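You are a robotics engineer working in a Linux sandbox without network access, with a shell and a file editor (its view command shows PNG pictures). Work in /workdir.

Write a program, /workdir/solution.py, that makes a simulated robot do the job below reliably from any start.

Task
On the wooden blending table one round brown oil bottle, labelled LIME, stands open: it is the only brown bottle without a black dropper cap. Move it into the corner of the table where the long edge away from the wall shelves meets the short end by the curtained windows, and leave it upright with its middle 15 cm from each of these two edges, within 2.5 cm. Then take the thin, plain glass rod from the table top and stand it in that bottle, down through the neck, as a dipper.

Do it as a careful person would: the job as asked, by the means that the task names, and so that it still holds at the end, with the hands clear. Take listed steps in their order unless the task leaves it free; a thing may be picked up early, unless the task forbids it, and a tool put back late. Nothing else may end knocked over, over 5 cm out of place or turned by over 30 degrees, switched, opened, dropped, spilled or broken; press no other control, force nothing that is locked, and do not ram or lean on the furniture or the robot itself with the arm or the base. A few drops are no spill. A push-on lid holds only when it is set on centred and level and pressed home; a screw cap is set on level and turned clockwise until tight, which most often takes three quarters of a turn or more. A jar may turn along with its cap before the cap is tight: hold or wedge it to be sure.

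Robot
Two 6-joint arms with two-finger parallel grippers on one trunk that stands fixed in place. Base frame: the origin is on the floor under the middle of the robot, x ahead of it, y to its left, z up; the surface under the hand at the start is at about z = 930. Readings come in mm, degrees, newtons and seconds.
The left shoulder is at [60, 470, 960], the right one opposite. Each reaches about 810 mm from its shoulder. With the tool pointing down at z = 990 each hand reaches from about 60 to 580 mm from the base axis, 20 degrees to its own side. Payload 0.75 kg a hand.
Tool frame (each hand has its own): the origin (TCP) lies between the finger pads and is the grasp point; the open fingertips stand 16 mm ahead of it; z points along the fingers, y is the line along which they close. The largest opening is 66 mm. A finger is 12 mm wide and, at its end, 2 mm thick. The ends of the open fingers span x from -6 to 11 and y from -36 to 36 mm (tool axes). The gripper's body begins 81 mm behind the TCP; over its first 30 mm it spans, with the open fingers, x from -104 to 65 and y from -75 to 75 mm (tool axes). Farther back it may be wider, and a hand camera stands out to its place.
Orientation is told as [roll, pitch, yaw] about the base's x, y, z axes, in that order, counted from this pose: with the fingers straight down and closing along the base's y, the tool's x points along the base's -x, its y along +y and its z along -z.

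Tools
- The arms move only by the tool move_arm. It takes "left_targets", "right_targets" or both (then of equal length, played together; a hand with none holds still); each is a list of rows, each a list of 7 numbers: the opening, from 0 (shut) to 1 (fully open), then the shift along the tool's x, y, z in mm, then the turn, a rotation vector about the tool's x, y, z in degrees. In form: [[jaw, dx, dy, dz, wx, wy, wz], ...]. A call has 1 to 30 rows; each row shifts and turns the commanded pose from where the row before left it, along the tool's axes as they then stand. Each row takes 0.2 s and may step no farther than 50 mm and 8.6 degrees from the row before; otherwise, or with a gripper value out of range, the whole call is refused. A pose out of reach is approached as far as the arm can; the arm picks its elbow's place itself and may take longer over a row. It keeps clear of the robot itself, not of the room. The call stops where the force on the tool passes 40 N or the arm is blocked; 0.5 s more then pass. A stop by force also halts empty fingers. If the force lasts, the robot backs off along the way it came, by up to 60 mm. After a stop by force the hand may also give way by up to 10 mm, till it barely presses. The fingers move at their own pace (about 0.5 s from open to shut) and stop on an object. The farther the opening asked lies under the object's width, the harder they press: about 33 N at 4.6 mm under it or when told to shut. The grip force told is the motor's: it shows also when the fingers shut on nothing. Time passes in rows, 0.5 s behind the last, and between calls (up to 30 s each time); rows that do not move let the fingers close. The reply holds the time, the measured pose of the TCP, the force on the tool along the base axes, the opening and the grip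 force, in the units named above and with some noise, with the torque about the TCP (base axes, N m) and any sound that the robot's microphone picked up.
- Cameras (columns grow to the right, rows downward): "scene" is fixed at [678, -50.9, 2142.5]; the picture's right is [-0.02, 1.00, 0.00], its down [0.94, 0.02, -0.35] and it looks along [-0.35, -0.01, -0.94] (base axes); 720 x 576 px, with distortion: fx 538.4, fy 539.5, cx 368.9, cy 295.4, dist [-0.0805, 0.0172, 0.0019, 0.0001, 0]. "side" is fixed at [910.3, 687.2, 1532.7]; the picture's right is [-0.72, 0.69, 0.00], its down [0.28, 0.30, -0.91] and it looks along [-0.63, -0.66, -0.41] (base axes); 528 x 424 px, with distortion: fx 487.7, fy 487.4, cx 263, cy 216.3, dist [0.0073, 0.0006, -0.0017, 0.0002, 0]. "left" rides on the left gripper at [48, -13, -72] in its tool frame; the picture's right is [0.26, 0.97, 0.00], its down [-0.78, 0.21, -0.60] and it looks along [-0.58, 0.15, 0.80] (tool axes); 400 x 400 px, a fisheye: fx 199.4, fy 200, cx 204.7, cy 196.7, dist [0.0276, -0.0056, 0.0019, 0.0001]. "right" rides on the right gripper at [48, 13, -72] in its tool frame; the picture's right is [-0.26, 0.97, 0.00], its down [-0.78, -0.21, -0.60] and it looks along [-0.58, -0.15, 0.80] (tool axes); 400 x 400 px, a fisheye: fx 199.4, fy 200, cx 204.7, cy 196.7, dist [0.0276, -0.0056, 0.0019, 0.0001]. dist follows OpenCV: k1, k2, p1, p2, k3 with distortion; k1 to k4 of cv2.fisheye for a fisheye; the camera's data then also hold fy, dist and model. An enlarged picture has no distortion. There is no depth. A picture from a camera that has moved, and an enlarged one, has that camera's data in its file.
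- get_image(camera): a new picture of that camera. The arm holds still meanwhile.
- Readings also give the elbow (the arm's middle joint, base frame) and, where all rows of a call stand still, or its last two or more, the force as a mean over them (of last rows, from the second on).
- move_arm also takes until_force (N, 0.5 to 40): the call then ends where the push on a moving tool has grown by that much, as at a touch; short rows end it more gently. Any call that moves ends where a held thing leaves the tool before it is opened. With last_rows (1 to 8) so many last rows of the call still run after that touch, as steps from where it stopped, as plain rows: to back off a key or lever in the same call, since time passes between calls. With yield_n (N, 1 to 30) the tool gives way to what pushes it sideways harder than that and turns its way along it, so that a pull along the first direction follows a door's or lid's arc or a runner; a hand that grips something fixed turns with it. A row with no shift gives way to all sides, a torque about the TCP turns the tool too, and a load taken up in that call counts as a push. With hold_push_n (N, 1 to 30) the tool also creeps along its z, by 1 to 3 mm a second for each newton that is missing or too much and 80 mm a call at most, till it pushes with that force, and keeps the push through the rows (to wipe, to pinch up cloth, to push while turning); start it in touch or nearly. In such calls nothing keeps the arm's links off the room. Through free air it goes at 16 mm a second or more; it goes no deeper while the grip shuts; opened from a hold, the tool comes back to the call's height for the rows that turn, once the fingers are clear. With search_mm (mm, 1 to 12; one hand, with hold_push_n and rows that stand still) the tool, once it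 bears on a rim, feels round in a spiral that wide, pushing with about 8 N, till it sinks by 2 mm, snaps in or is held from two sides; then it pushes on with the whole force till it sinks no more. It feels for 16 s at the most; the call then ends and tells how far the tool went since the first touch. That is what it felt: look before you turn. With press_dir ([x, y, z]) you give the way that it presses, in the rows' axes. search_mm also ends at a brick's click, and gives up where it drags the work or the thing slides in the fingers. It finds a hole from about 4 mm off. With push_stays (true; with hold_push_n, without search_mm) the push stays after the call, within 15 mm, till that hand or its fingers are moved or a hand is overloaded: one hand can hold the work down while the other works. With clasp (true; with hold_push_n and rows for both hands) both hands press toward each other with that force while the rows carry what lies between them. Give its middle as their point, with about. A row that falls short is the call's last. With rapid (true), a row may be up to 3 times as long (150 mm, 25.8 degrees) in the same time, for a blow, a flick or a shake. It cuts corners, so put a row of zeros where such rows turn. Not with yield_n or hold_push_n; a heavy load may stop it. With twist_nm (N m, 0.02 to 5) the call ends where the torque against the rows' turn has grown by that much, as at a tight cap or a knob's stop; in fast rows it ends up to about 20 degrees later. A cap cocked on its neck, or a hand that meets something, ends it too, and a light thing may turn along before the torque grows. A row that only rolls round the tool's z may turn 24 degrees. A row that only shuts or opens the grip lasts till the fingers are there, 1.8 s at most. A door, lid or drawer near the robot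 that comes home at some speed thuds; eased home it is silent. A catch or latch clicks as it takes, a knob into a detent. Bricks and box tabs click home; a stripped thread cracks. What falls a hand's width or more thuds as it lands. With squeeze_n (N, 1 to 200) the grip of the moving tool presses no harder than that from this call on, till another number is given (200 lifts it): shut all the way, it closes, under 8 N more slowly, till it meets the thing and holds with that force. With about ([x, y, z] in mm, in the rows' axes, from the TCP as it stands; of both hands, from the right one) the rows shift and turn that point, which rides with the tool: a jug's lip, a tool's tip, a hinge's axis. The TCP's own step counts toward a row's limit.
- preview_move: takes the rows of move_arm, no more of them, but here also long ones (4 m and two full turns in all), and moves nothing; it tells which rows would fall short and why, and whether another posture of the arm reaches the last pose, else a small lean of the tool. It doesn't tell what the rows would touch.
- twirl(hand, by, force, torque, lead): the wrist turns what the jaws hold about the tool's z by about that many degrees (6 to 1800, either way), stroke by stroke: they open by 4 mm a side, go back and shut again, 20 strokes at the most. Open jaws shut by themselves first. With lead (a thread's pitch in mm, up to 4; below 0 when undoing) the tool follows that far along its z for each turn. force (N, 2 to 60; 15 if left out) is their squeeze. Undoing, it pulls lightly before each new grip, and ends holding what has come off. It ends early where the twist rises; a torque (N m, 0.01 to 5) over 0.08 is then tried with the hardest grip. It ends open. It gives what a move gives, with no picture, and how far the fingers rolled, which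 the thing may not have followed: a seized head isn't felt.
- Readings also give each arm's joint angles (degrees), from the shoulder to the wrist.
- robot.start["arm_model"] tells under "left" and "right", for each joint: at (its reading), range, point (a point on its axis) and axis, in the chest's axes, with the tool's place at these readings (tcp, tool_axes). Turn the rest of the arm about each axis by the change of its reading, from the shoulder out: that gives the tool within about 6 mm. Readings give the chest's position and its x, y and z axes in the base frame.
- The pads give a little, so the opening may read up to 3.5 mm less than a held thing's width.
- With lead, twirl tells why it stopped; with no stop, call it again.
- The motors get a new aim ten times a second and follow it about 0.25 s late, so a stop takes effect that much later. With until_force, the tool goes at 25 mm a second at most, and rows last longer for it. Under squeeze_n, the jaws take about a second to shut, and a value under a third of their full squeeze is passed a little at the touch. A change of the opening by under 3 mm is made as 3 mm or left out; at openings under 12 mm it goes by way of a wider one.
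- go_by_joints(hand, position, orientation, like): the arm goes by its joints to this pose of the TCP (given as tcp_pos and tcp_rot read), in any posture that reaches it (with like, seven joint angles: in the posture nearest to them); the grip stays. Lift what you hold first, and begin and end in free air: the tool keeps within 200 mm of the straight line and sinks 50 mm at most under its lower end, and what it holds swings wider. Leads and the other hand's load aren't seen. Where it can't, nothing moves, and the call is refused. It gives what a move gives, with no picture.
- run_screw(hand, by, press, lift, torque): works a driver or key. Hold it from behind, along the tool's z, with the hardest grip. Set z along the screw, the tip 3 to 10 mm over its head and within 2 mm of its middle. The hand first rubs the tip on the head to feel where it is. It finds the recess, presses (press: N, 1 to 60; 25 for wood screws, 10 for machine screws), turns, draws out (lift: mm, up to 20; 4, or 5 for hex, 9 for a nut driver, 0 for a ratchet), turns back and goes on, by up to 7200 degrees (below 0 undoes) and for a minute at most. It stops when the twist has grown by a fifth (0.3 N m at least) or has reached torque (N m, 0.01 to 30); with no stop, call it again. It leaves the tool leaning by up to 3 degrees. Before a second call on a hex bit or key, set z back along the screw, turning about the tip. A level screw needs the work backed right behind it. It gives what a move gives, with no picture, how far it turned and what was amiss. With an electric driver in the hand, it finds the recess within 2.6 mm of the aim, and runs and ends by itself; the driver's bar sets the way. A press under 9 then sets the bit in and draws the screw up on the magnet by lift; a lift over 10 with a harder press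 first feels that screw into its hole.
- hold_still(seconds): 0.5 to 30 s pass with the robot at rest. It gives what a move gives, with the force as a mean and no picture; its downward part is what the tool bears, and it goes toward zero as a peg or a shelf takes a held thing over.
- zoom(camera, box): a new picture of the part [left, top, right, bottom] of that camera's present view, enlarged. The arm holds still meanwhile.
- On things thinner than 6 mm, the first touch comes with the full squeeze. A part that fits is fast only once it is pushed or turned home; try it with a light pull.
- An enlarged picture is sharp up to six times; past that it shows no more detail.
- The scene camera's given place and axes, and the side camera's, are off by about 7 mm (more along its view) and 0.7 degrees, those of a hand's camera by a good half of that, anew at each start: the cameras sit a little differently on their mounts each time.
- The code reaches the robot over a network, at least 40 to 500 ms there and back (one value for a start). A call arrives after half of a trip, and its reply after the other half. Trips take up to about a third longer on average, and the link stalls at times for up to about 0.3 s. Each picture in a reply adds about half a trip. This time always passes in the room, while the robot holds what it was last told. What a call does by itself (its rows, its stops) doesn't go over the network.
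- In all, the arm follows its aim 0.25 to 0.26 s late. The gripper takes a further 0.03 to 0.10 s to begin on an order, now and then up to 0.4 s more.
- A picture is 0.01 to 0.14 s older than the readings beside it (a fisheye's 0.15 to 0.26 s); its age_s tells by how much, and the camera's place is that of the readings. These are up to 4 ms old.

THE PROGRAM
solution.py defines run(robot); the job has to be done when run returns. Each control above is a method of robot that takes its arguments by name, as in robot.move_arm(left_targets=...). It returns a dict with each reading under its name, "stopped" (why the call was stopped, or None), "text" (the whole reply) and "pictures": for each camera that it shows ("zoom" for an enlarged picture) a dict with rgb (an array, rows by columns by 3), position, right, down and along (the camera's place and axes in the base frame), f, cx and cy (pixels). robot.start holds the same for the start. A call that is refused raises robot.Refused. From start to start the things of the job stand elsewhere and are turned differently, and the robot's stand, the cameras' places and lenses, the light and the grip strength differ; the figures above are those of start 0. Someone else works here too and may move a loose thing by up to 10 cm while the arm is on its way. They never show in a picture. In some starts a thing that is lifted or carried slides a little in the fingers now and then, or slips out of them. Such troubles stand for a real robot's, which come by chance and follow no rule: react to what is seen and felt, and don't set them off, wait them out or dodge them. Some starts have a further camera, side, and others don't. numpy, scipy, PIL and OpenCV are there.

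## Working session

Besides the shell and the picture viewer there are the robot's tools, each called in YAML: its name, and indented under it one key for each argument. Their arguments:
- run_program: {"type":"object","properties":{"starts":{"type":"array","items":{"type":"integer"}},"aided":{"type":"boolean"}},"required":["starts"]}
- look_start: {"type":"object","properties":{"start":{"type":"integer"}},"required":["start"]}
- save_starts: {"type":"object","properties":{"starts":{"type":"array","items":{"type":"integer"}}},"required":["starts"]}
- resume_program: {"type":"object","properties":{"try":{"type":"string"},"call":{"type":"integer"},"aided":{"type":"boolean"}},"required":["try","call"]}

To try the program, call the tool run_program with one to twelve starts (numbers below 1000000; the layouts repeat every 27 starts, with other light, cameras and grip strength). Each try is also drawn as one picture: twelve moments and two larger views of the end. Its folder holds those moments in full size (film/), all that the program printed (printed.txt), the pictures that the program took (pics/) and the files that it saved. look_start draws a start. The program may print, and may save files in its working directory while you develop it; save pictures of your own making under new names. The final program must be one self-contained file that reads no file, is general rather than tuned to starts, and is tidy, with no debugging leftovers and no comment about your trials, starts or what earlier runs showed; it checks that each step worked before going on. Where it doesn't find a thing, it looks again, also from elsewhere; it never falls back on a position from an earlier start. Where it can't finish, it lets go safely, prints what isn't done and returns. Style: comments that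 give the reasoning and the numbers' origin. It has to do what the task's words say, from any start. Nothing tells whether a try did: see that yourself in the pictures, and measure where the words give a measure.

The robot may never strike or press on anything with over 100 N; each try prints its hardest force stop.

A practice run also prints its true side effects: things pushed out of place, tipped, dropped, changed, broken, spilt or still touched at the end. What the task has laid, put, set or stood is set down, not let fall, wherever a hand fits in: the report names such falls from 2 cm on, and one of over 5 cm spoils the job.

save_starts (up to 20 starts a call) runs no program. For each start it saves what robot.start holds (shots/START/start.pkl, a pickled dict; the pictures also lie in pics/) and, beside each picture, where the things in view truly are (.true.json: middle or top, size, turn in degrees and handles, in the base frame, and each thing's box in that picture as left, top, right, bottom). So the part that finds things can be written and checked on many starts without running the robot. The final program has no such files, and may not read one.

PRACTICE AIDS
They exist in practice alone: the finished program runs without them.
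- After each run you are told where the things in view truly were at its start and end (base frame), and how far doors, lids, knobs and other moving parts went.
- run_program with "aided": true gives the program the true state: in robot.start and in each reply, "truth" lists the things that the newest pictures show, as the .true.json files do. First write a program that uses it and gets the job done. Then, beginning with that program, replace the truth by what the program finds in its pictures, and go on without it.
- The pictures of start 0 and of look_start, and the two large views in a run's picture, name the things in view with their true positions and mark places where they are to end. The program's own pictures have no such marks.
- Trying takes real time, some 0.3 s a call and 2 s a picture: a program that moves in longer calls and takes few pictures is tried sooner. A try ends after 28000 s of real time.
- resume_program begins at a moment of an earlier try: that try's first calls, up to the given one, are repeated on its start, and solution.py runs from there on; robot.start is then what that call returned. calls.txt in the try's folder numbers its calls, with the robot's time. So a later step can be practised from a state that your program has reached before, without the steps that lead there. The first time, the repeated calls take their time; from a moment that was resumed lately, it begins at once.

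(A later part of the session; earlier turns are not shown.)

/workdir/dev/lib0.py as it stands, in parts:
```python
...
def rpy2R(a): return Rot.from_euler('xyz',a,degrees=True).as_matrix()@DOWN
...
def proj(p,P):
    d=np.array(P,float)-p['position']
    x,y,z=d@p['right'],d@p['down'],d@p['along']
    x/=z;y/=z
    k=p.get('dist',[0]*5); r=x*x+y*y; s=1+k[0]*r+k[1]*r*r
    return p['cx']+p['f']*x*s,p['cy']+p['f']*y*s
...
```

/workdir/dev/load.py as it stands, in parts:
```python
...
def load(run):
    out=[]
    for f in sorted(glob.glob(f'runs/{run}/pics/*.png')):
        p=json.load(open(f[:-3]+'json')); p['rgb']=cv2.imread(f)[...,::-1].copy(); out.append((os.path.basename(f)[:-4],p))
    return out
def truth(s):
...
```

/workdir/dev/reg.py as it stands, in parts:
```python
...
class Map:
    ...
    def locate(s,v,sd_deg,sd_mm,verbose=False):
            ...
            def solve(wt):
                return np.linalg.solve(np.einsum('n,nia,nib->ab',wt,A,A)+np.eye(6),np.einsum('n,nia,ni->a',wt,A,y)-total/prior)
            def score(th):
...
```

```bash
cd /workdir; cat > dev/p1.py <<'E'
"""Move the open oil bottle into the table's corner and stand the glass rod in it.

The arms' readings are off by degrees and the bottle's neck leaves 4 mm of play,
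so no reading is trusted alone. The table's wood grain is the common reference:
each picture is matched to a map of the grain, which tells where its camera, and
with it the hand, truly is. The rod is then steered by its picture against the
neck's, seen from two sides.

Lengths are in mm and angles in degrees. A pose is a pair (position, tool axes).
"""
import cv2
import numpy as np
from scipy.ndimage import map_coordinates
from scipy.spatial.transform import Rotation

TABLE_Z = 930.0         # given with the task
INSET = 150.0           # the bottle's middle from both edges, as asked

# The bottle's outline (height, radius), measured in enlarged pictures.
PROFILE = np.array([[0, 23], [62, 23], [68, 22], [72, 20], [76, 16.4], [80, 9.5], [93, 9.5]])
MOUTH = 93.0            # height of its rim
FLOOR = 7.0             # height of its floor inside
CAPPED = 132.0          # the tallest neighbours: bottles with dropper caps, 129 high
ROD_LENGTH = 160.0
ROD_RADIUS = 3.0

UP = np.array([0.0, 0.0, 1.0])
DOWN = np.diag([-1.0, 1.0, -1.0])       # tool axes at orientation [0, 0, 0]

# A grid on the table over all that the arms can reach.
CELL = 2.0
GRID = np.stack(np.meshgrid(np.arange(150, 830, CELL), np.arange(-650, 590, CELL), [TABLE_Z],
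                            indexing="ij"), -1)[:, :, 0]


# ---------------------------------------------------------------- geometry

def norm(v):
    return np.linalg.norm(v, axis=-1)


def unit(v):
    return v / norm(v)[..., None]


def turned(rotvec):
    return Rotation.from_rotvec(rotvec, degrees=True).as_matrix()


def rotvec(matrix):
    return Rotation.from_matrix(matrix).as_rotvec(degrees=True)


def heading(yaw):
    return np.array([np.cos(np.radians(yaw)), np.sin(np.radians(yaw)), 0.0])


def bearing(v):
    return np.degrees(np.arctan2(v[1], v[0]))


def aim(yaw, tilt):
    """Tool axes with the fingers raised by tilt from straight down, toward yaw."""
    return turned([0, 0, yaw]) @ turned([0, -tilt, 0]) @ DOWN


def lattice(*axes):
    return np.stack(np.meshgrid(*axes, indexing="ij"), -1).reshape(-1, len(axes))


def span(reach, step):
    return np.arange(-reach, reach + step / 2, step)


def peak(score):
    return np.unravel_index(np.argmax(score), score.shape)


def blur(image, sigma):
    return cv2.GaussianBlur(image, (0, 0), sigma)


def ramp(value, low, high):
    return np.clip((value - low) / (high - low), 0, 1)


def ring(inner, outer):
    """A kernel that takes the mean over a ring of grid cells."""
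    k = span(np.ceil(outer / CELL), 1) * CELL
    radius = np.hypot(*np.meshgrid(k, k))
    kernel = ((radius >= inner) & (radius <= outer)).astype(np.float32)
    return kernel / kernel.sum()


# ---------------------------------------------------------------- pictures

class View:
    """A picture, its camera, and three measures of what each pixel looks like."""

    def __init__(self, picture):
        self.pos = np.array(picture["position"], float)
        axes = np.array([picture["right"], picture["down"], picture["along"]]).T
        self.rot = Rotation.from_matrix(axes).as_matrix()
        self.focal = np.array([picture["f"], picture.get("fy", picture["f"])])
        self.centre = np.array([picture["cx"], picture["cy"]])
        self.dist = picture.get("dist")
        self.fisheye = picture.get("model") == "fisheye"
        self.hand = None
        self.rgb = np.asarray(picture["rgb"], np.float32)
        r, g, b = cv2.split(blur(self.rgb, 0.6) + 4)
        # The table is orange, or white where it mirrors a lamp; the bottles'
        # own white glints are too small to pass the opening.
        self.wood = ramp(r, 55, 95) * ramp(r / b, 1.25, 1.55) * ramp(g / b, 1.02, 1.12)
        white = ramp(np.minimum(g, b), 120, 180) * (g > 0.8 * r)
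        self.table = np.maximum(self.wood, cv2.morphologyEx(white, cv2.MORPH_OPEN, np.ones((7, 7))))
        # The rod is the one thing here that is at least as green as it is red.
        self.glass = (ramp(g / r, 0.75, 1.05) * ramp(g, 35, 80)
                      * (1 - 0.7 * ramp(np.minimum(g, b), 225, 250)))

    def project(self, points):
        """The pixels of points, and whether they are in plain view."""
        local = (points - self.pos) @ self.rot
        x, y, z = np.moveaxis(local, -1, 0)
        if self.fisheye:
            radius = np.hypot(x, y) + 1e-9
            angle = np.arctan2(radius, z)
            gain = angle * np.polyval([*self.dist[::-1], 1], angle ** 2) / radius
            x, y = x * gain, y * gain
            seen = angle < np.radians(60)       # the image circle
        else:
            x, y = x / np.maximum(z, 1), y / np.maximum(z, 1)
            square = x * x + y * y
            seen = (z > 1) & (square < 3)
            if self.dist is not None:
                k1, k2, p1, p2, k3 = self.dist
                gain = np.polyval([k3, k2, k1, 1], square)
                x, y = (x * gain + 2 * p1 * x * y + p2 * (square + 2 * x * x),
                        y * gain + 2 * p2 * x * y + p1 * (square + 2 * y * y))
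        pixels = np.stack([x, y], -1) * self.focal + self.centre
        seen &= ((pixels > 0) & (pixels < np.array(self.rgb.shape[1::-1]) - 1)).all(-1)
        if self.hand is not None:
            # A hand's own fingers hide what lies beside their gap.
            place, axes, opening = self.hand
            ray = local @ axes.T
            at_tips = place + ray * ((TIP_Z - place[2]) / np.maximum(ray[..., 2:], 1e-3))
            seen &= (at_tips[..., 0] > 13) | (abs(at_tips[..., 1]) < opening / 2 - 2)
        return pixels, seen

    def sample(self, image, points):
        """The image's values at points (0 where unseen), and where they are seen."""
        pixels, seen = self.project(points)
        return map_coordinates(image, [pixels[..., 1], pixels[..., 0]], order=1) * seen, seen

    def is_sharp_at(self, points):
        """Whether a pixel there is under 3 mm wide, half the rod's width."""
        return norm(points - self.pos) < 3 * self.focal[0]


class GrainMap:
    """The table's wood grain on GRID, as the scene camera places it."""

    PATCH = (12, 18)    # half sizes in cells; longer along the grain, which tells less that way

    def __init__(self):
        self.total = np.zeros(GRID.shape[:2], np.float32)
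        self.weight = np.zeros(GRID.shape[:2], np.float32)

    @staticmethod
    def grain(view):
        """The grain's streaks, freed of light and shade, and how finely they are seen."""
        pixels, seen = view.project(GRID)
        a, b = np.gradient(pixels, axis=(0, 1))
        fineness = abs(a[..., 0] * b[..., 1] - a[..., 1] * b[..., 0]) / (np.hypot(norm(a), norm(b)) + 1e-9)
        sigma = 0.4 * np.median(fineness[seen]) if seen.any() else 0
        colour = cv2.remap(blur(view.rgb, max(sigma, 0.3)), pixels.astype(np.float32), None, cv2.INTER_LINEAR)
        r, g, b = cv2.split(colour + 4)
        wood = seen & (r > 60) & (r > 1.08 * g) & (r > 1.3 * b) & (fineness > 0.22)
        wood = cv2.erode(wood.astype(np.float32), np.ones((5, 5)))

        def mean(image, width):
            return blur(image * wood, width) / (blur(wood, width) + 1e-4)

        streaks = mean(np.log(g), 0.8) - mean(np.log(g), 5)
        streaks /= np.sqrt(mean(streaks ** 2, 10) + 0.02 ** 2)
        return np.clip(streaks, -2.5, 2.5) * wood, wood * np.minimum(fineness, 1).astype(np.float32)

    def add(self, view):
        streaks, weight = self.grain(view)
        self.total += streaks * weight ** 2
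        self.weight += weight ** 2

    def match_patches(self, view, reach):
        """Yield, for each patch of the view: its correlation with the map over shifts
        of up to reach cells, the best shift, how a turn and a shift of the camera
        move the patch, and how firmly its texture fixes each direction."""
        streaks, weight = self.grain(view)
        known = np.pad(self.total / (self.weight + 1e-4), reach)
        slopes = np.stack(np.gradient(streaks), -1)
        hx, hy = self.PATCH
        for i in range(hx, GRID.shape[0] - hx, hx):
            for j in range(hy, GRID.shape[1] - hy, hy):
                patch = np.s_[i - hx:i + hx + 1, j - hy:j + hy + 1]
                if (weight[patch] > 0).mean() < 0.6 or (self.weight[patch] > 0).mean() < 0.4:
                    continue
                window = known[i - hx:i + hx + 1 + 2 * reach, j - hy:j + hy + 1 + 2 * reach]
                fit = cv2.matchTemplate(window, streaks[patch], cv2.TM_CCORR_NORMED)
                a, b = peak(fit)
                shift = np.array([a, b], float) - reach
                if 0 < a < 2 * reach and 0 < b < 2 * reach:
                    q = fit[a - 1:a + 2, b - 1:b + 2]
                    mixed = (q[0, 0] + q[2, 2] - q[0, 2] - q[2, 0]) / 4
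                    bend = [[q[0, 1] + q[2, 1] - 2 * q[1, 1] - 1e-4, mixed],
                            [mixed, q[1, 0] + q[1, 2] - 2 * q[1, 1] - 1e-4]]
                    slope = [(q[2, 1] - q[0, 1]) / 2, (q[1, 2] - q[1, 0]) / 2]
                    shift -= np.clip(np.linalg.lstsq(bend, slope)[0], -1, 1)
                ray = GRID[i, j] - view.pos
                motion = np.c_[np.eye(2), -ray[:2] / ray[2]] @ np.c_[np.cross(np.eye(3), ray).T, np.eye(3)]
                g = slopes[patch].reshape(-1, 2)
                firmness = np.linalg.cholesky(g.T @ g / (g ** 2).sum() + 0.02 * np.eye(2)).T
                yield fit, shift * CELL, motion, firmness * weight[patch].mean()

    def locate(self, view, doubt_deg, doubt_mm):
        """Move the view's camera to where its grain lies on the map's. True if it does."""
        doubt = np.r_[[np.radians(doubt_deg)] * 3, [doubt_mm] * 3]
        random = np.random.default_rng(0)
        moved = np.zeros(6)     # like the steps below, in units of the doubt
        # 32 cells cover a 6 degree error at half a metre; the later rounds polish.
        for reach in (32, 8, 4):
            found = list(self.match_patches(view, reach))
            count = len(found)
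            if count < 8:
                return False
            fits, shifts, motions, firmness = map(np.array, zip(*found))
            motions = motions * doubt
            trust = np.maximum(fits.max((1, 2)), 0.01) ** 2
            left, right = firmness @ motions, np.einsum("nij,nj->ni", firmness, shifts)

            def solve(weights):
                return np.linalg.solve(np.einsum("n,nia,nib->ab", weights, left, left) + np.eye(6),
                                       np.einsum("n,nia,ni->a", weights, left, right) - moved)

            def agreement(step):
                at = np.rint(motions @ step / CELL).astype(int) + reach
                inside = ((at >= 0) & (at <= 2 * reach)).all(1)
                return np.maximum(fits[np.arange(count), *(at * inside[:, None]).T], 0) * inside

            step = np.zeros(6)
            if reach > 8:
                # Many patches match a wrong streak at first: let triples of them vote.
                votes = [solve(np.bincount(random.choice(count, 3, p=trust ** 2 / (trust ** 2).sum()),
                                           minlength=count)) for _ in range(300)]
                step = max(votes, key=lambda s: (agreement(s) ** 2).sum() - 0.02 * s @ s)
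            for _ in range(8):
                miss = norm(left @ step - right) / (1.5 if reach > 4 else 0.7)
                step = solve(4 * trust / (1 + miss ** 2) ** 2)
            moved += step
            view.rot = turned(np.degrees(step[:3] * doubt[:3])) @ view.rot
            view.pos = view.pos + step[3:] * doubt[3:]
        # Right matches correlate at about 0.85, chance ones at under 0.4.
        return (agreement(step) > 0.6).sum() >= max(8, 0.4 * count)


# ---------------------------------------------------------------- finding things

TIP_Z = 16.0            # the fingertips' place along the tool's z, given
TIP_X = (-1.7, 7.6)     # their ends' span along its x, as the hand cameras show it


def camera_place(views, nominal, axes):
    """Where a hand's camera truly sits in the tool frame, from how it sees the open
    fingertips. Over several pictures the table shows all round them."""
    points, normals = [], []
    for side in (-1, 1):
        front, back = ([x, 33 * side, TIP_Z] for x in TIP_X)
        edges = [(front, back, [0, -side, 0]),
                 (front, [-5.5, 33 * side, -4], [-1, 0, 0]),
                 ([TIP_X[1], 35 * side, TIP_Z], [12.1, 42.3 * side, -4], [1, 0, 0])]
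        for start, end, normal in edges:
            points += list(np.linspace(start, end, 11)[1:-1])
            normals += [normal] * 9
    light = np.mean([ramp(2 * v.rgb[..., 0] - v.rgb[..., 2], 70, 200) for v in views], 0)
    probe = View.__new__(View)
    probe.__dict__.update(vars(views[0]), pos=np.zeros(3), rot=axes, hand=None)
    place = nominal
    for reach, step, gap in ((14, 2, 2.0), (2, 0.4, 0.8)):
        places = place + lattice(*[span(reach, step)] * 3)
        contrast = sum(sign * probe.sample(light, points + sign * gap * np.array(normals) - places[:, None])[0]
                       for sign in (1, -1)).mean(1)
        place = places[np.argmax(contrast)]
    return place if contrast.max() > 0.3 else None


def find_corner(views):
    """The table's corner on the robot's left, and the directions from it along the
    short end and along the near edge: there the wood ends in straight lines."""
    wood, seen = np.sum([v.sample(v.wood, GRID) for v in views], 0)
    share = (wood / np.maximum(seen, 1)).astype(np.float32)

    def steps(points, inward):
        inside, outside = (sum(at_cells(share, points + sign * gap * inward) for gap in (2, 5, 8)) / 3
                           for sign in (1, -1))
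        return (inside - outside).mean(-1)

    # The robot stands at the long edge away from the shelves, the curtains on its left.
    xs, yaws = np.arange(170, 480, 1.0), span(12, 0.25)
    near = np.array([steps(np.c_[xs, 0 * xs, 0 * xs][:, None] + np.arange(-350, 150, 4)[:, None] * heading(yaw + 90),
                           heading(yaw)) for yaw in yaws])
    i, j = peak(near)
    ahead, along = heading(yaws[i]), heading(yaws[i] - 90)
    starts = [xs[j], 0, TABLE_Z] - np.arange(50, 580, 1.0)[:, None] * along
    end = steps(starts[:, None] + np.arange(10, 260, 4)[:, None] * ahead, along)
    if min(near.max(), end.max()) < 0.2:
        return None
    return starts[np.argmax(end)], ahead, along


def at_cells(image, points):
    cells = (points[..., :2] - GRID[0, 0, :2]) / CELL
    return map_coordinates(image, np.moveaxis(cells, -1, 0), order=1, mode="nearest")


def see_through(views, height):
    """For each view, where it sees the table through a level at that height: nothing
    can stand there. Also where it could tell at all."""
    level = GRID + height * UP
    free, seen = np.swapaxes([np.multiply(v.sample(v.table, level), v.is_sharp_at(level)) for v in views], 0, 1)
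    return free.astype(np.float32), seen


def outline(view, foot, lowest):
    """Points just in and outside the bottle's outline above a height, as the view sees
    it, from its foot; with weights that fall to both sides of the edge."""
    middle = foot + MOUTH / 2 * UP
    side = unit(np.cross(middle - view.pos, UP))
    rise = unit(np.cross(side, middle - view.pos))
    rays = middle - view.pos + lattice(span(42, 1.4), span(70, 1.4)) @ [side, rise]
    heights = np.arange(0, MOUTH + 0.5, 1.0)
    crossings = view.pos - foot + rays[:, None] * ((foot[2] + heights - view.pos[2]) / rays[:, 2:])[..., None]
    gaps = norm(crossings[..., :2]) - np.interp(heights, *PROFILE.T)
    nearest = gaps.argmin(1)
    gap, points = (a[np.arange(len(rays)), nearest] for a in (gaps, crossings))
    keep = (abs(gap) < 4) & (points[:, 2] >= lowest)
    return points[keep], gap[keep] * np.exp(-gap[keep] ** 2 / 8)


def fit_bottle(views, foot, reach, lowest=0.0):
    """The place near foot where the open bottle's outline fits the views best, and
    the contrast across that outline in each of them (1: table all round)."""
    for shifts in (span(reach, 2), span(2, 0.4)):
        feet = foot + lattice(shifts, shifts, [0])
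        contrasts = []
        for view in views:
            points, weights = outline(view, foot, lowest)
            table, seen = view.sample(view.table, feet[:, None] + points)
            sides = [(table * w).sum(1) / ((seen * w).sum(1) + 0.05 * w.sum() + 1e-9)
                     for w in (np.maximum(weights, 0), np.maximum(-weights, 0))]
            contrasts.append(sides[0] - sides[1])
        best = np.argmax(np.sum(contrasts, 0))
        foot = feet[best]
    return foot, np.array(contrasts)[:, best]


def bottle_candidates(views, on_table):
    """Places where something with a bottle's body and neck stands, with nothing on
    the neck, best first, each with a score up to 1. The levels follow PROFILE; at 106
    and 118 a dropper cap has its bulb."""
    body, neck, bulb, top = (see_through(views, h)[0] for h in (64, 85, 106, 118))

    def mean(levels, inner, outer):
        return np.array([cv2.filter2D(level, -1, ring(inner, outer)) for level in levels])

    solid = (1 - mean(body, 0, 15).max(0)) * (1 - mean(neck, 0, 4).max(0))
    bare = np.sort(np.minimum(mean(bulb, 0, 5), mean(top, 0, 5)), 0)[-2:].mean(0)
    slim = mean([body.max(0)], 27, 33)[0] * mean([neck.max(0)], 15, 21)[0]
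    score = solid * bare * slim * on_table
    found = []
    for _ in range(3):
        cell = peak(score)
        found.append((score[cell], GRID[cell]))
        score = score * (norm(GRID - GRID[cell]) > 35)
    return found


def obstacle_distance(views, on_table, bottle):
    """Each cell's distance to the things that stand on the table, but the open bottle.
    At a height of 66 every bottle still has its full width, and a loose dropper its collar."""
    free, seen = see_through(views, 66)
    taken = (free.max(0) < 0.5) & (seen.sum(0) >= 2) & on_table & (norm(GRID - bottle) > 28)
    taken = cv2.morphologyEx(taken.astype(np.uint8), cv2.MORPH_OPEN, (ring(0, 6) > 0).astype(np.uint8))
    # Blur eats about 3 mm into every outline.
    return cv2.distanceTransform(1 - taken, cv2.DIST_L2, cv2.DIST_MASK_PRECISE) * CELL - 3


def fit_lying_rod(views, middle, yaw, reach, swing):
    """Refine a lying rod's middle and direction; the direction returned points to its
    white end, the handle. Also the rod's contrast against the wood, up to 1."""
    def strips(middle, yaw, along, across, image):
        points = (middle + lattice(along, across) @ [heading(yaw), heading(yaw + 90)])
        values, seen = np.sum([np.multiply(v.sample(image(v), points), v.is_sharp_at(points)) for v in views], 0)
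        return (a.reshape(len(along), -1).astype(np.float32) for a in (values / np.maximum(seen, 1), seen > 0))

    def ridge(yaw):
        glass, seen = strips(middle, yaw, along, across, lambda v: v.glass)
        glass = cv2.blur(glass, (9, 1))
        # Flanks 7 mm to either side: clear of the rod, also in a slanting view.
        return glass - np.maximum(np.roll(glass, 14, 1), np.roll(glass, -14, 1)), seen

    along, across = span(ROD_LENGTH / 2 + reach + 10, 1), span(reach + 10, 0.5)
    best = (-1, None, None)
    for trial in yaw + span(swing, 0.5):
        contrast, seen = ridge(trial)
        contrast[:, :20] = contrast[:, -20:] = 0
        # A cell counts for the rod from a contrast of 0.15 on, else against it.
        score = cv2.blur((np.minimum(contrast, 0.5) - 0.15 + 0.2 * contrast) * seen, (1, int(ROD_LENGTH) + 1),
                         borderType=cv2.BORDER_CONSTANT)
        i, j = peak(score)
        if score[i, j] > best[0]:
            best = score[i, j], middle + along[i] * heading(trial) + across[j] * heading(trial + 90), trial
    score, middle, yaw = best
    light, _ = strips(middle, yaw, np.r_[-77:-62, 63:78], span(1, 1), lambda v: v.rgb[..., 2])
    return middle, yaw if light[15:].mean() > light[:15].mean() else yaw + 180, score


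def find_lying_rod(views, on_table):
    """Search the whole table for a thin greenish line, then refine it."""
    level = GRID + ROD_RADIUS * UP
    glass, seen = np.sum([np.multiply(v.sample(v.glass, level), v.is_sharp_at(level)) for v in views], 0)
    glass = (glass / np.maximum(seen, 1)).astype(np.float32)
    line = lattice(*[span(40, 1) * CELL] * 2)
    best = (-1, None, None)
    for yaw in range(0, 180, 3):
        along, across = (line @ heading(a)[:2] for a in (yaw, yaw + 90))
        kernel = ((abs(along) < 75) * ramp(abs(across), 3, 1)).reshape(81, 81).astype(np.float32)
        mean = cv2.filter2D(glass, -1, kernel / kernel.sum())
        flanks = [np.roll(mean, np.rint(side * 4 * heading(yaw + 90)[:2]).astype(int), (0, 1)) for side in (1, -1)]
        score = (mean - np.maximum(*flanks)) * on_table
        if score.max() > best[0]:
            best = score.max(), level[peak(score)], yaw
    return fit_lying_rod(views, best[1], best[2], reach=25, swing=3)
E
cat > dev/t8.py <<'E'
import sys; sys.path.insert(0,'dev')
from p1 import *; from load import *
from lib0 import rpy2R
import pickle,time
rows=[]
for s in (4,9,16,17,26,22,20,8):
    t0=time.time()
    L=load(f'005_start{s}'); sc=[p for n,p in L if n=='000_scene'][0]; T=truth(s)
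    st=pickle.load(open(f'shots/{s}/start.pkl','rb'))
    m=GrainMap(); V=[]; offs=[]
    for n,p in L:
        if np.allclose(p['position'],sc['position'],atol=1): v=View(p); m.add(v); V.append(v)
    mounts={}
    for h in('left','right'):
        R=rpy2R(st[h+'_tcp_rot']); v=View(st['pictures'][h]); nom=(v.pos-st[h+'_tcp_pos'])@R; ax=R.T@v.rot
        pl=camera_place([View(p) for n,p in L if n.endswith(h)],nom,ax); print(s,h,None if pl is None else np.round(pl-nom,1),end=' ')
        mounts[h]=(nom if pl is None else pl,ax,66)
    for n,p in L:
        if np.allclose(p['position'],sc['position'],atol=1) or n.startswith('000'): continue
        v=View(p)
        if v.fisheye: v.hand=mounts[n[4:]]
        if m.locate(v,*((4,15) if v.fisheye else (1,12))): m.add(v); V.append(v)
        else: print('fail',n,end=' ')
    c,ahead,along=find_corner(V)
    def tf(P): return np.round([(P-c)@ahead+T['corner'][0],T['corner'][1]-(P-c)@along],1)
    on=((GRID-c)@ahead>10)&((GRID-c)@along>10)
    C=bottle_candidates(V,on); foot,con=fit_bottle(V,C[0][1],8)
    mid,yaw,q=find_lying_rod(V,on)
    print('\n   corner',np.round(c[:2]-T['corner']),round(bearing(ahead),2),'cands',[round(float(a),2) for a,b in C],'bottle',tf(foot)-T['bottle'][:2],np.round(con,2),'rod',tf(mid)-T['rod'][:2],yaw,round(float(q),2),round(time.time()-t0,1))
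    D=obstacle_distance(V,on,foot); a=np.dstack([np.clip(D*4,0,255)]*3).astype(np.uint8); a[~on]//=2
    for q_,b in C: cv2.circle(a,(int((b[1]+650)/2),int((b[0]-150)/2)),11,(0,0,255) if q_==C[0][0] else (255,0,0),1)
    rows.append(cv2.resize(a,None,fx=0.6,fy=0.6))
cv2.imwrite('v/a.png',np.vstack([np.hstack(rows[:4]),np.hstack(rows[4:])]))
E
python3 dev/t8.py
```

```text
4 left [ 3.2 -7.2 -1.2] 4 right [-2.   0.4  1.2] 
   corner [  0. -18.] -0.5 cands [0.93, 0.33, 0.32] bottle [5.1 8.3] [0.47 0.56 0.59 0.65 0.53 0.31 0.54 0.44 0.42 0.43] rod [4.4 7.4] -0.5 0.46 7.1
9 left [-2.4  0.4  6.4] 9 right [ 0.8 -4.  -1.6] 
   corner [ -2. -11.] -0.75 cands [0.61, 0.48, 0.46] bottle [6.2 6.1] [0.43 0.59 0.64 0.5  0.64 0.   0.24 0.29 0.   0.64] rod [5.1 4.9] -0.5 0.39 6.5
16 left [-5.6  3.6  5.2] 16 right [-0.8  1.2 -4.8] fail 006_zoom 
   corner [-18.   3.] -0.5 cands [0.97, 0.4, 0.37] bottle [4.4 7.3] [0.45 0.58 0.54 0.34 0.11 0.37 0.35 0.36 0.21] rod [5.1 7.9] -0.5 0.45 5.9
17 left [-0.4 -2.8 -8. ] 17 right [1.6 3.2 1.2] 
   corner [-14.  -5.] -1.25 cands [0.65, 0.45, 0.43] bottle [10.8 12.8] [0.36 0.42 0.33 0.37 0.33 0.22 0.25 0.18 0.22 0.  ] rod [7.2 7.3] 179.5 0.35 6.5
26 left [0.4 0.8 3.2] 26 right [ 4.4 -4.4 -0.8] 
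   corner [11.  2.] 1.0 cands [0.96, 0.43, 0.39] bottle [4.  2.6] [0.58 0.71 0.68 0.73 0.63 0.27 0.26 0.3  0.44 0.16] rod [5.5 2.1] 181.0 0.37 6.4
22 left [-4.  -2.4  3.2] 22 right [ 1.2 -3.6 -1.6] 
   corner [-6. -9.] 0.0 cands [0.96, 0.42, 0.36] bottle [3.  3.6] [0.54 0.66 0.6  0.41 0.41 0.44 0.54 0.38 0.42 0.34] rod [4.  3.5] 0.0 0.46 6.7
20 left [ 1.6 -0.8  3.6] 20 right [-0.8  4.4 -4.8] 
   corner [ -1. -14.] 0.0 cands [0.93, 0.44, 0.34] bottle [9.  5.6] [0.48 0.69 0.7  0.47 0.56 0.   0.27 0.   0.   0.31] rod [8. 7.] -0.5 0.44 6.4
8 left [2.  2.  2.8] 8 right [-9.6 -1.6  8.8] 
   corner [ -6. -23.] 0.5 cands [0.82, 0.55, 0.4] bottle [7.  4.7] [0.4  0.5  0.47 0.52 0.   0.   0.23 0.48 0.57 0.3 ] rod [4.5 2.6] 180.5 0.42 6.2
```

View /workdir/v/a.png

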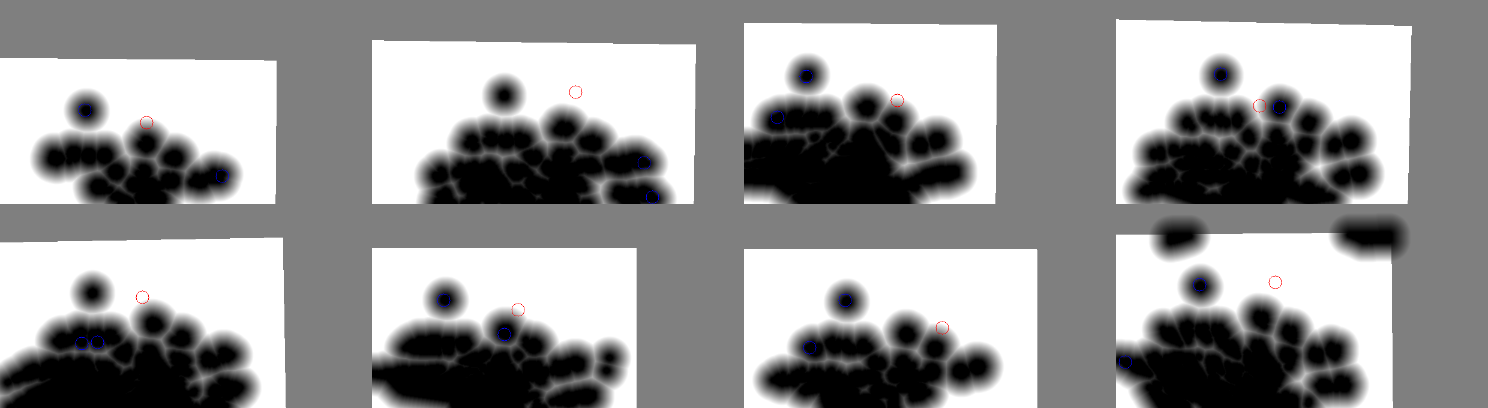

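```bash
cd /workdir; cat > dev/prep.py <<'E'
import sys; sys.path.insert(0,'dev')
from p1 import *; from load import *
from lib0 import rpy2R
import pickle,time
OUT={}
for s in (4,9,16,17,26,22,20,8):
    L=load(f'005_start{s}'); sc=[p for n,p in L if n=='000_scene'][0]
    st=pickle.load(open(f'shots/{s}/start.pkl','rb'))
    m=GrainMap(); V=[]
    for n,p in L:
        if np.allclose(p['position'],sc['position'],atol=1): v=View(p); m.add(v); V.append((p,v.pos,v.rot,None))
    mounts={}
    for h in('left','right'):
        R=rpy2R(st[h+'_tcp_rot']); v=View(st['pictures'][h]); nom=(v.pos-st[h+'_tcp_pos'])@R; ax=R.T@v.rot
        mounts[h]=(camera_place([View(p) for n,p in L if n.endswith(h)],nom,ax),ax,66)
    for n,p in L:
        if np.allclose(p['position'],sc['position'],atol=1) or n.startswith('000'): continue
        v=View(p)
        if v.fisheye: v.hand=mounts[n[4:]]
        if m.locate(v,*((4,15) if v.fisheye else (1,12))): m.add(v); V.append((p,v.pos,v.rot,v.hand))
    OUT[s]=V
pickle.dump(OUT,open('dev/views.pkl','wb'))
E
python3 dev/prep.py
cat > dev/getv.py <<'E'
import pickle
def getv(View):
    O={}
    for s,V in pickle.load(open('/workdir/dev/views.pkl','rb')).items():
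        O[s]=[]
        for p,pos,rot,hand in V:
            v=View(p); v.pos,v.rot,v.hand=pos,rot,hand; O[s].append(v)
    return O
E
cat > dev/t9.py <<'E'
import sys; sys.path.insert(0,'dev')
from p1 import *; from load import *; from getv import getv
O=getv(View); rows=[]
for s in (17,8):
    V=O[s]; c,ahead,along=find_corner(V); on=((GRID-c)@ahead>10)&((GRID-c)@along>10)
    mid,yaw,q=find_lying_rod(V,on); ims=[]
    for v in V[:10]:
        P=mid+lattice(span(125,0.6),span(18,0.6))@[heading(yaw%180 if yaw%180<90 else yaw%180-180),heading(90)]
        a=np.stack([v.sample(v.rgb[...,k],P)[0] for k in range(3)],-1).reshape(-1,61,3)
        P=c+lattice(np.arange(-20,80,0.6),span(18,0.6))@[ahead,-along]
        b=np.stack([v.sample(v.rgb[...,k],P)[0] for k in range(3)],-1).reshape(-1,61,3); b[33,::3]=b[::3,30]=(0,255,0)
        ims.append(np.vstack([a,b]))
    rows.append(np.hstack(ims))
cv2.imwrite('v/a.png',np.hstack(rows)[...,::-1])
E
python3 dev/t9.py
```

```text
[ WARN:0@5.007] global loadsave.cpp:1063 imwrite_ Unsupported depth image for selected encoder is fallbacked to CV_8U.
```

View /workdir/v/a.png

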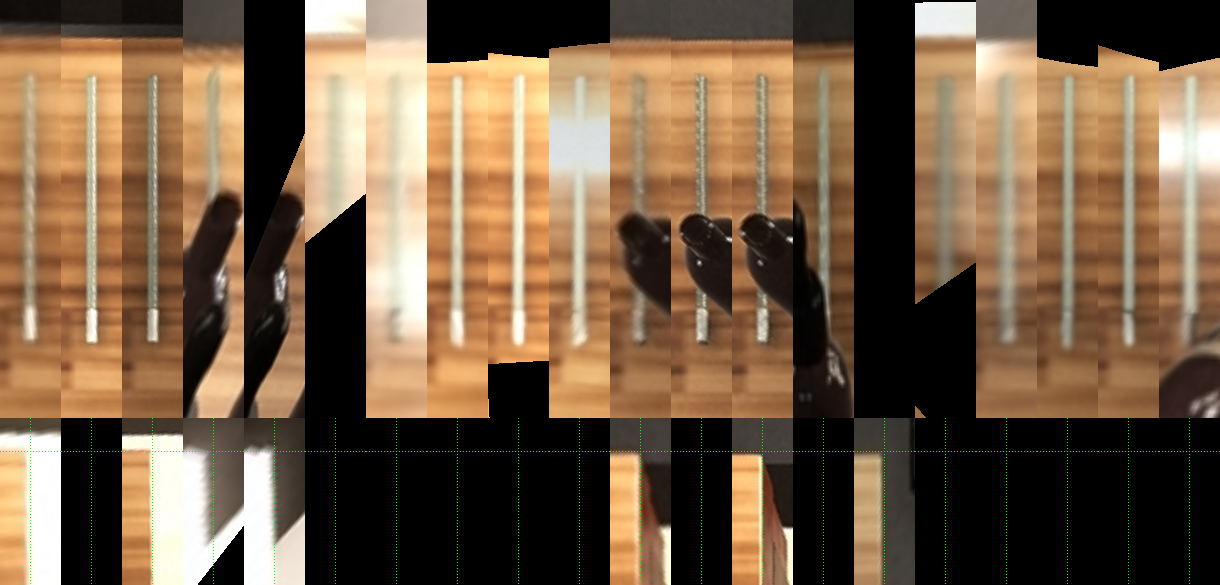

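```bash
cd /workdir; python3 - <<'E'
import re
s=open('dev/p1.py').read()
s=s.replace('''        self.wood = ramp(r, 55, 95) * ramp(r / b, 1.25, 1.55) * ramp(g / b, 1.02, 1.12)
''','''        # Set against its brightest neighbour, a pixel half on a bottle counts half.
        self.wood = (ramp(r, 55, 95) * ramp(r / b, 1.25, 1.55) * ramp(g / b, 1.02, 1.12)
                     * ramp(r / cv2.dilate(r, np.ones((5, 5))), 0.45, 0.85))
''')
a=s.index('def find_corner'); b=s.index('def at_cells')
s=s[:a]+'''def find_edge(views, share, start, yaw, swing, depths, stretch):
    """A straight edge of the table as (a point, the yaw of its inward normal), or None.
    It is sought at these depths from start along that normal, and followed over the
    stretch to the normal's left. share tells how much each cell looks like wood."""
    def lines(start, yaw, depths):
        return start + depths[:, None, None] * heading(yaw) + stretch[:, None] * heading(yaw + 90)

    def wood_step(yaw):
        return sum(sign * at_cells(share, lines(start, yaw, depths + sign * gap)).mean(1)
                   for sign in (1, -1) for gap in (2, 5, 8)) / 3

    def colour_step(yaw):
        total = 0
        for view in views:
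            points = lines(start, yaw, span(10, 0.5))
            red, seen = view.sample(view.rgb[..., 0], points)
            colour = np.stack([red, view.sample(view.rgb[..., 2], points)[0]], -1)
            clear = seen.all(0) & view.is_sharp_at(points[0])
            total += norm(np.einsum("dsc,s->dc", colour[4:] - colour[:-4], clear))
        return total

    yaws = yaw + span(swing, 0.25)
    steps = np.array([wood_step(a) for a in yaws])
    if steps.max() < 0.2:
        return None
    i, j = peak(steps)
    start, yaws = start + depths[j] * heading(yaws[i]), yaws[i] + span(1.5, 0.1)
    # The wood's colour bleeds over the edge, so the sharpest step nearby settles it.
    i, j = peak(np.array([colour_step(a) for a in yaws]))
    return start + span(9, 0.5)[j] * heading(yaws[i]), yaws[i]


def find_corner(views):
    """The table's corner, and the inward normals of its near edge and its left end. The
    robot stands at the long edge away from the shelves, with the curtains on its left."""
    wood, seen = np.sum([v.sample(v.wood, GRID) for v in views], 0)
    share = (wood / np.maximum(seen, 1)).astype(np.float32)
    near = find_edge(views, share, TABLE_Z * UP, 0, 12, np.arange(170.0, 480), np.arange(-350, 160, 4))
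    if near is None:
        return None
    end = find_edge(views, share, near[0], near[1] - 90, 1, np.arange(-570.0, -50), np.arange(10, 280, 4))
    if end is None:
        return None
    normals = np.array([heading(near[1]), heading(end[1]), UP])
    return np.linalg.solve(normals, [near[0] @ normals[0], end[0] @ normals[1], TABLE_Z]), normals[:2]


'''+s[b:]
a=s.index('    body, neck, bulb, top = '); b=s.index('    found = []\n    for _ in range(3)')
s=s[:a]+'''    body, neck, collar, bulb = (1 - see_through(views, h)[0].max(0) for h in (62, 85, 100, 116))

    def mean(level, inner, outer):
        return cv2.filter2D(level, -1, ring(inner, outer))

    capped = cv2.dilate(mean(np.maximum(collar, bulb), 0, 4), (ring(0, 16) > 0).astype(np.uint8))
    score = (mean(body, 12, 17) * mean(neck, 0, 4) * (1 - mean(body, 27, 33)) * (1 - mean(neck, 15, 21))
             * (1 - capped) * on_table)
'''+s[b:]
s=s.replace('''The levels follow PROFILE; at 106
    and 118 a dropper cap has its bulb."""''','''The levels follow PROFILE; at 100
    a dropper cap has its collar, at 116 its bulb."""''')
s=s.replace('''    light, _ = strips(middle, yaw, np.r_[-77:-62, 63:78], span(1, 1), lambda v: v.rgb[..., 2])
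    return middle, yaw if light[15:].mean() > light[:15].mean() else yaw + 180, score''','''    green, _ = strips(middle, yaw, np.r_[-76:-63, 64:77], span(1, 1), lambda v: v.rgb @ np.float32([-1, 2, -1]))
    return middle, yaw if green[13:].mean() < green[:13].mean() else yaw + 180, score''')
open('dev/p1.py','w').write(s)
E
cat > dev/t8.py <<'E'
import sys; sys.path.insert(0,'dev')
from p1 import *; from load import *; from getv import getv
import time
for s,V in getv(View).items():
    t0=time.time(); T=truth(s)
    c,N=find_corner(V)
    def tf(P): return np.round([(P-c)@N[0]+T['corner'][0],T['corner'][1]-(P-c)@N[1]],1)
    on=((GRID-c)@N.T>10).all(-1)
    C=bottle_candidates(V,on); foot,con=fit_bottle(V,C[0][1],8)
    mid,yaw,q=find_lying_rod(V,on)
    print(s,'corner',np.round(c[:2]-T['corner']),[round(float(bearing(n)),1) for n in N],'cands',[round(float(a),2) for a,b in C],'bottle',tf(foot)-T['bottle'][:2],np.round(con,1),'rod',tf(mid)-T['rod'][:2],yaw,round(float(q),2),round(time.time()-t0,1))
E
python3 dev/t8.py
```

```text
4 corner [  0. -19.] [-0.3, -90.3] cands [0.86, 0.03, 0.03] bottle [3.2 8.7] [0.6 0.7 0.7 0.8 0.7 0.4 0.7 0.5 0.5 0.4] rod [2.8 8.1] -0.5 0.46 3.9
9 corner [ -6. -11.] [-0.2, -90.0] cands [0.7, 0.13, 0.05] bottle [6.  4.5] [0.5 0.7 0.8 0.5 0.6 0.  0.6 0.5 0.  0.7] rod [4.5 3.9] -0.5 0.39 3.8
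16 corner [-21.   3.] [-0.6, -90.5] cands [0.59, 0.09, 0.09] bottle [8.1 7.1] [0.5 0.6 0.6 0.4 0.2 0.5 0.5 0.5 0.3] rod [9.  7.9] -0.5 0.45 3.6
17 corner [-25.  -7.] [-0.4, -90.5] cands [0.23, 0.11, 0.07] bottle [12.9 10. ] [0.5 0.6 0.4 0.3 0.3 0.3 0.4 0.2 0.3 0. ] rod [11.8  7.7] -0.5 0.35 3.9
26 corner [10.  0.] [1.1, -89.2] cands [0.9, 0.23, 0.15] bottle [4.6 4.7] [0.7 0.8 0.8 0.8 0.7 0.4 0.5 0.5 0.6 0.3] rod [5.7 3.9] 1.0 0.37 3.9
22 corner [ -4. -10.] [-0.0, -90.0] cands [0.95, 0.07, 0.06] bottle [2.  4.1] [0.6 0.7 0.7 0.5 0.5 0.4 0.6 0.4 0.5 0.4] rod [2.7 4.3] 0.0 0.46 3.9
20 corner [  7. -14.] [-0.4, -90.2] cands [0.29, 0.05, 0.05] bottle [3.  7.1] [0.6 0.8 0.8 0.6 0.6 0.  0.5 0.  0.  0.4] rod [3.3 7.7] -0.5 0.44 3.9
8 corner [ -5. -23.] [0.5, -89.4] cands [0.5, 0.15, 0.13] bottle [3.5 3.5] [0.5 0.6 0.6 0.7 0.  0.  0.4 0.6 0.5 0.5] rod [3.  2.8] 0.5 0.42 3.9
```

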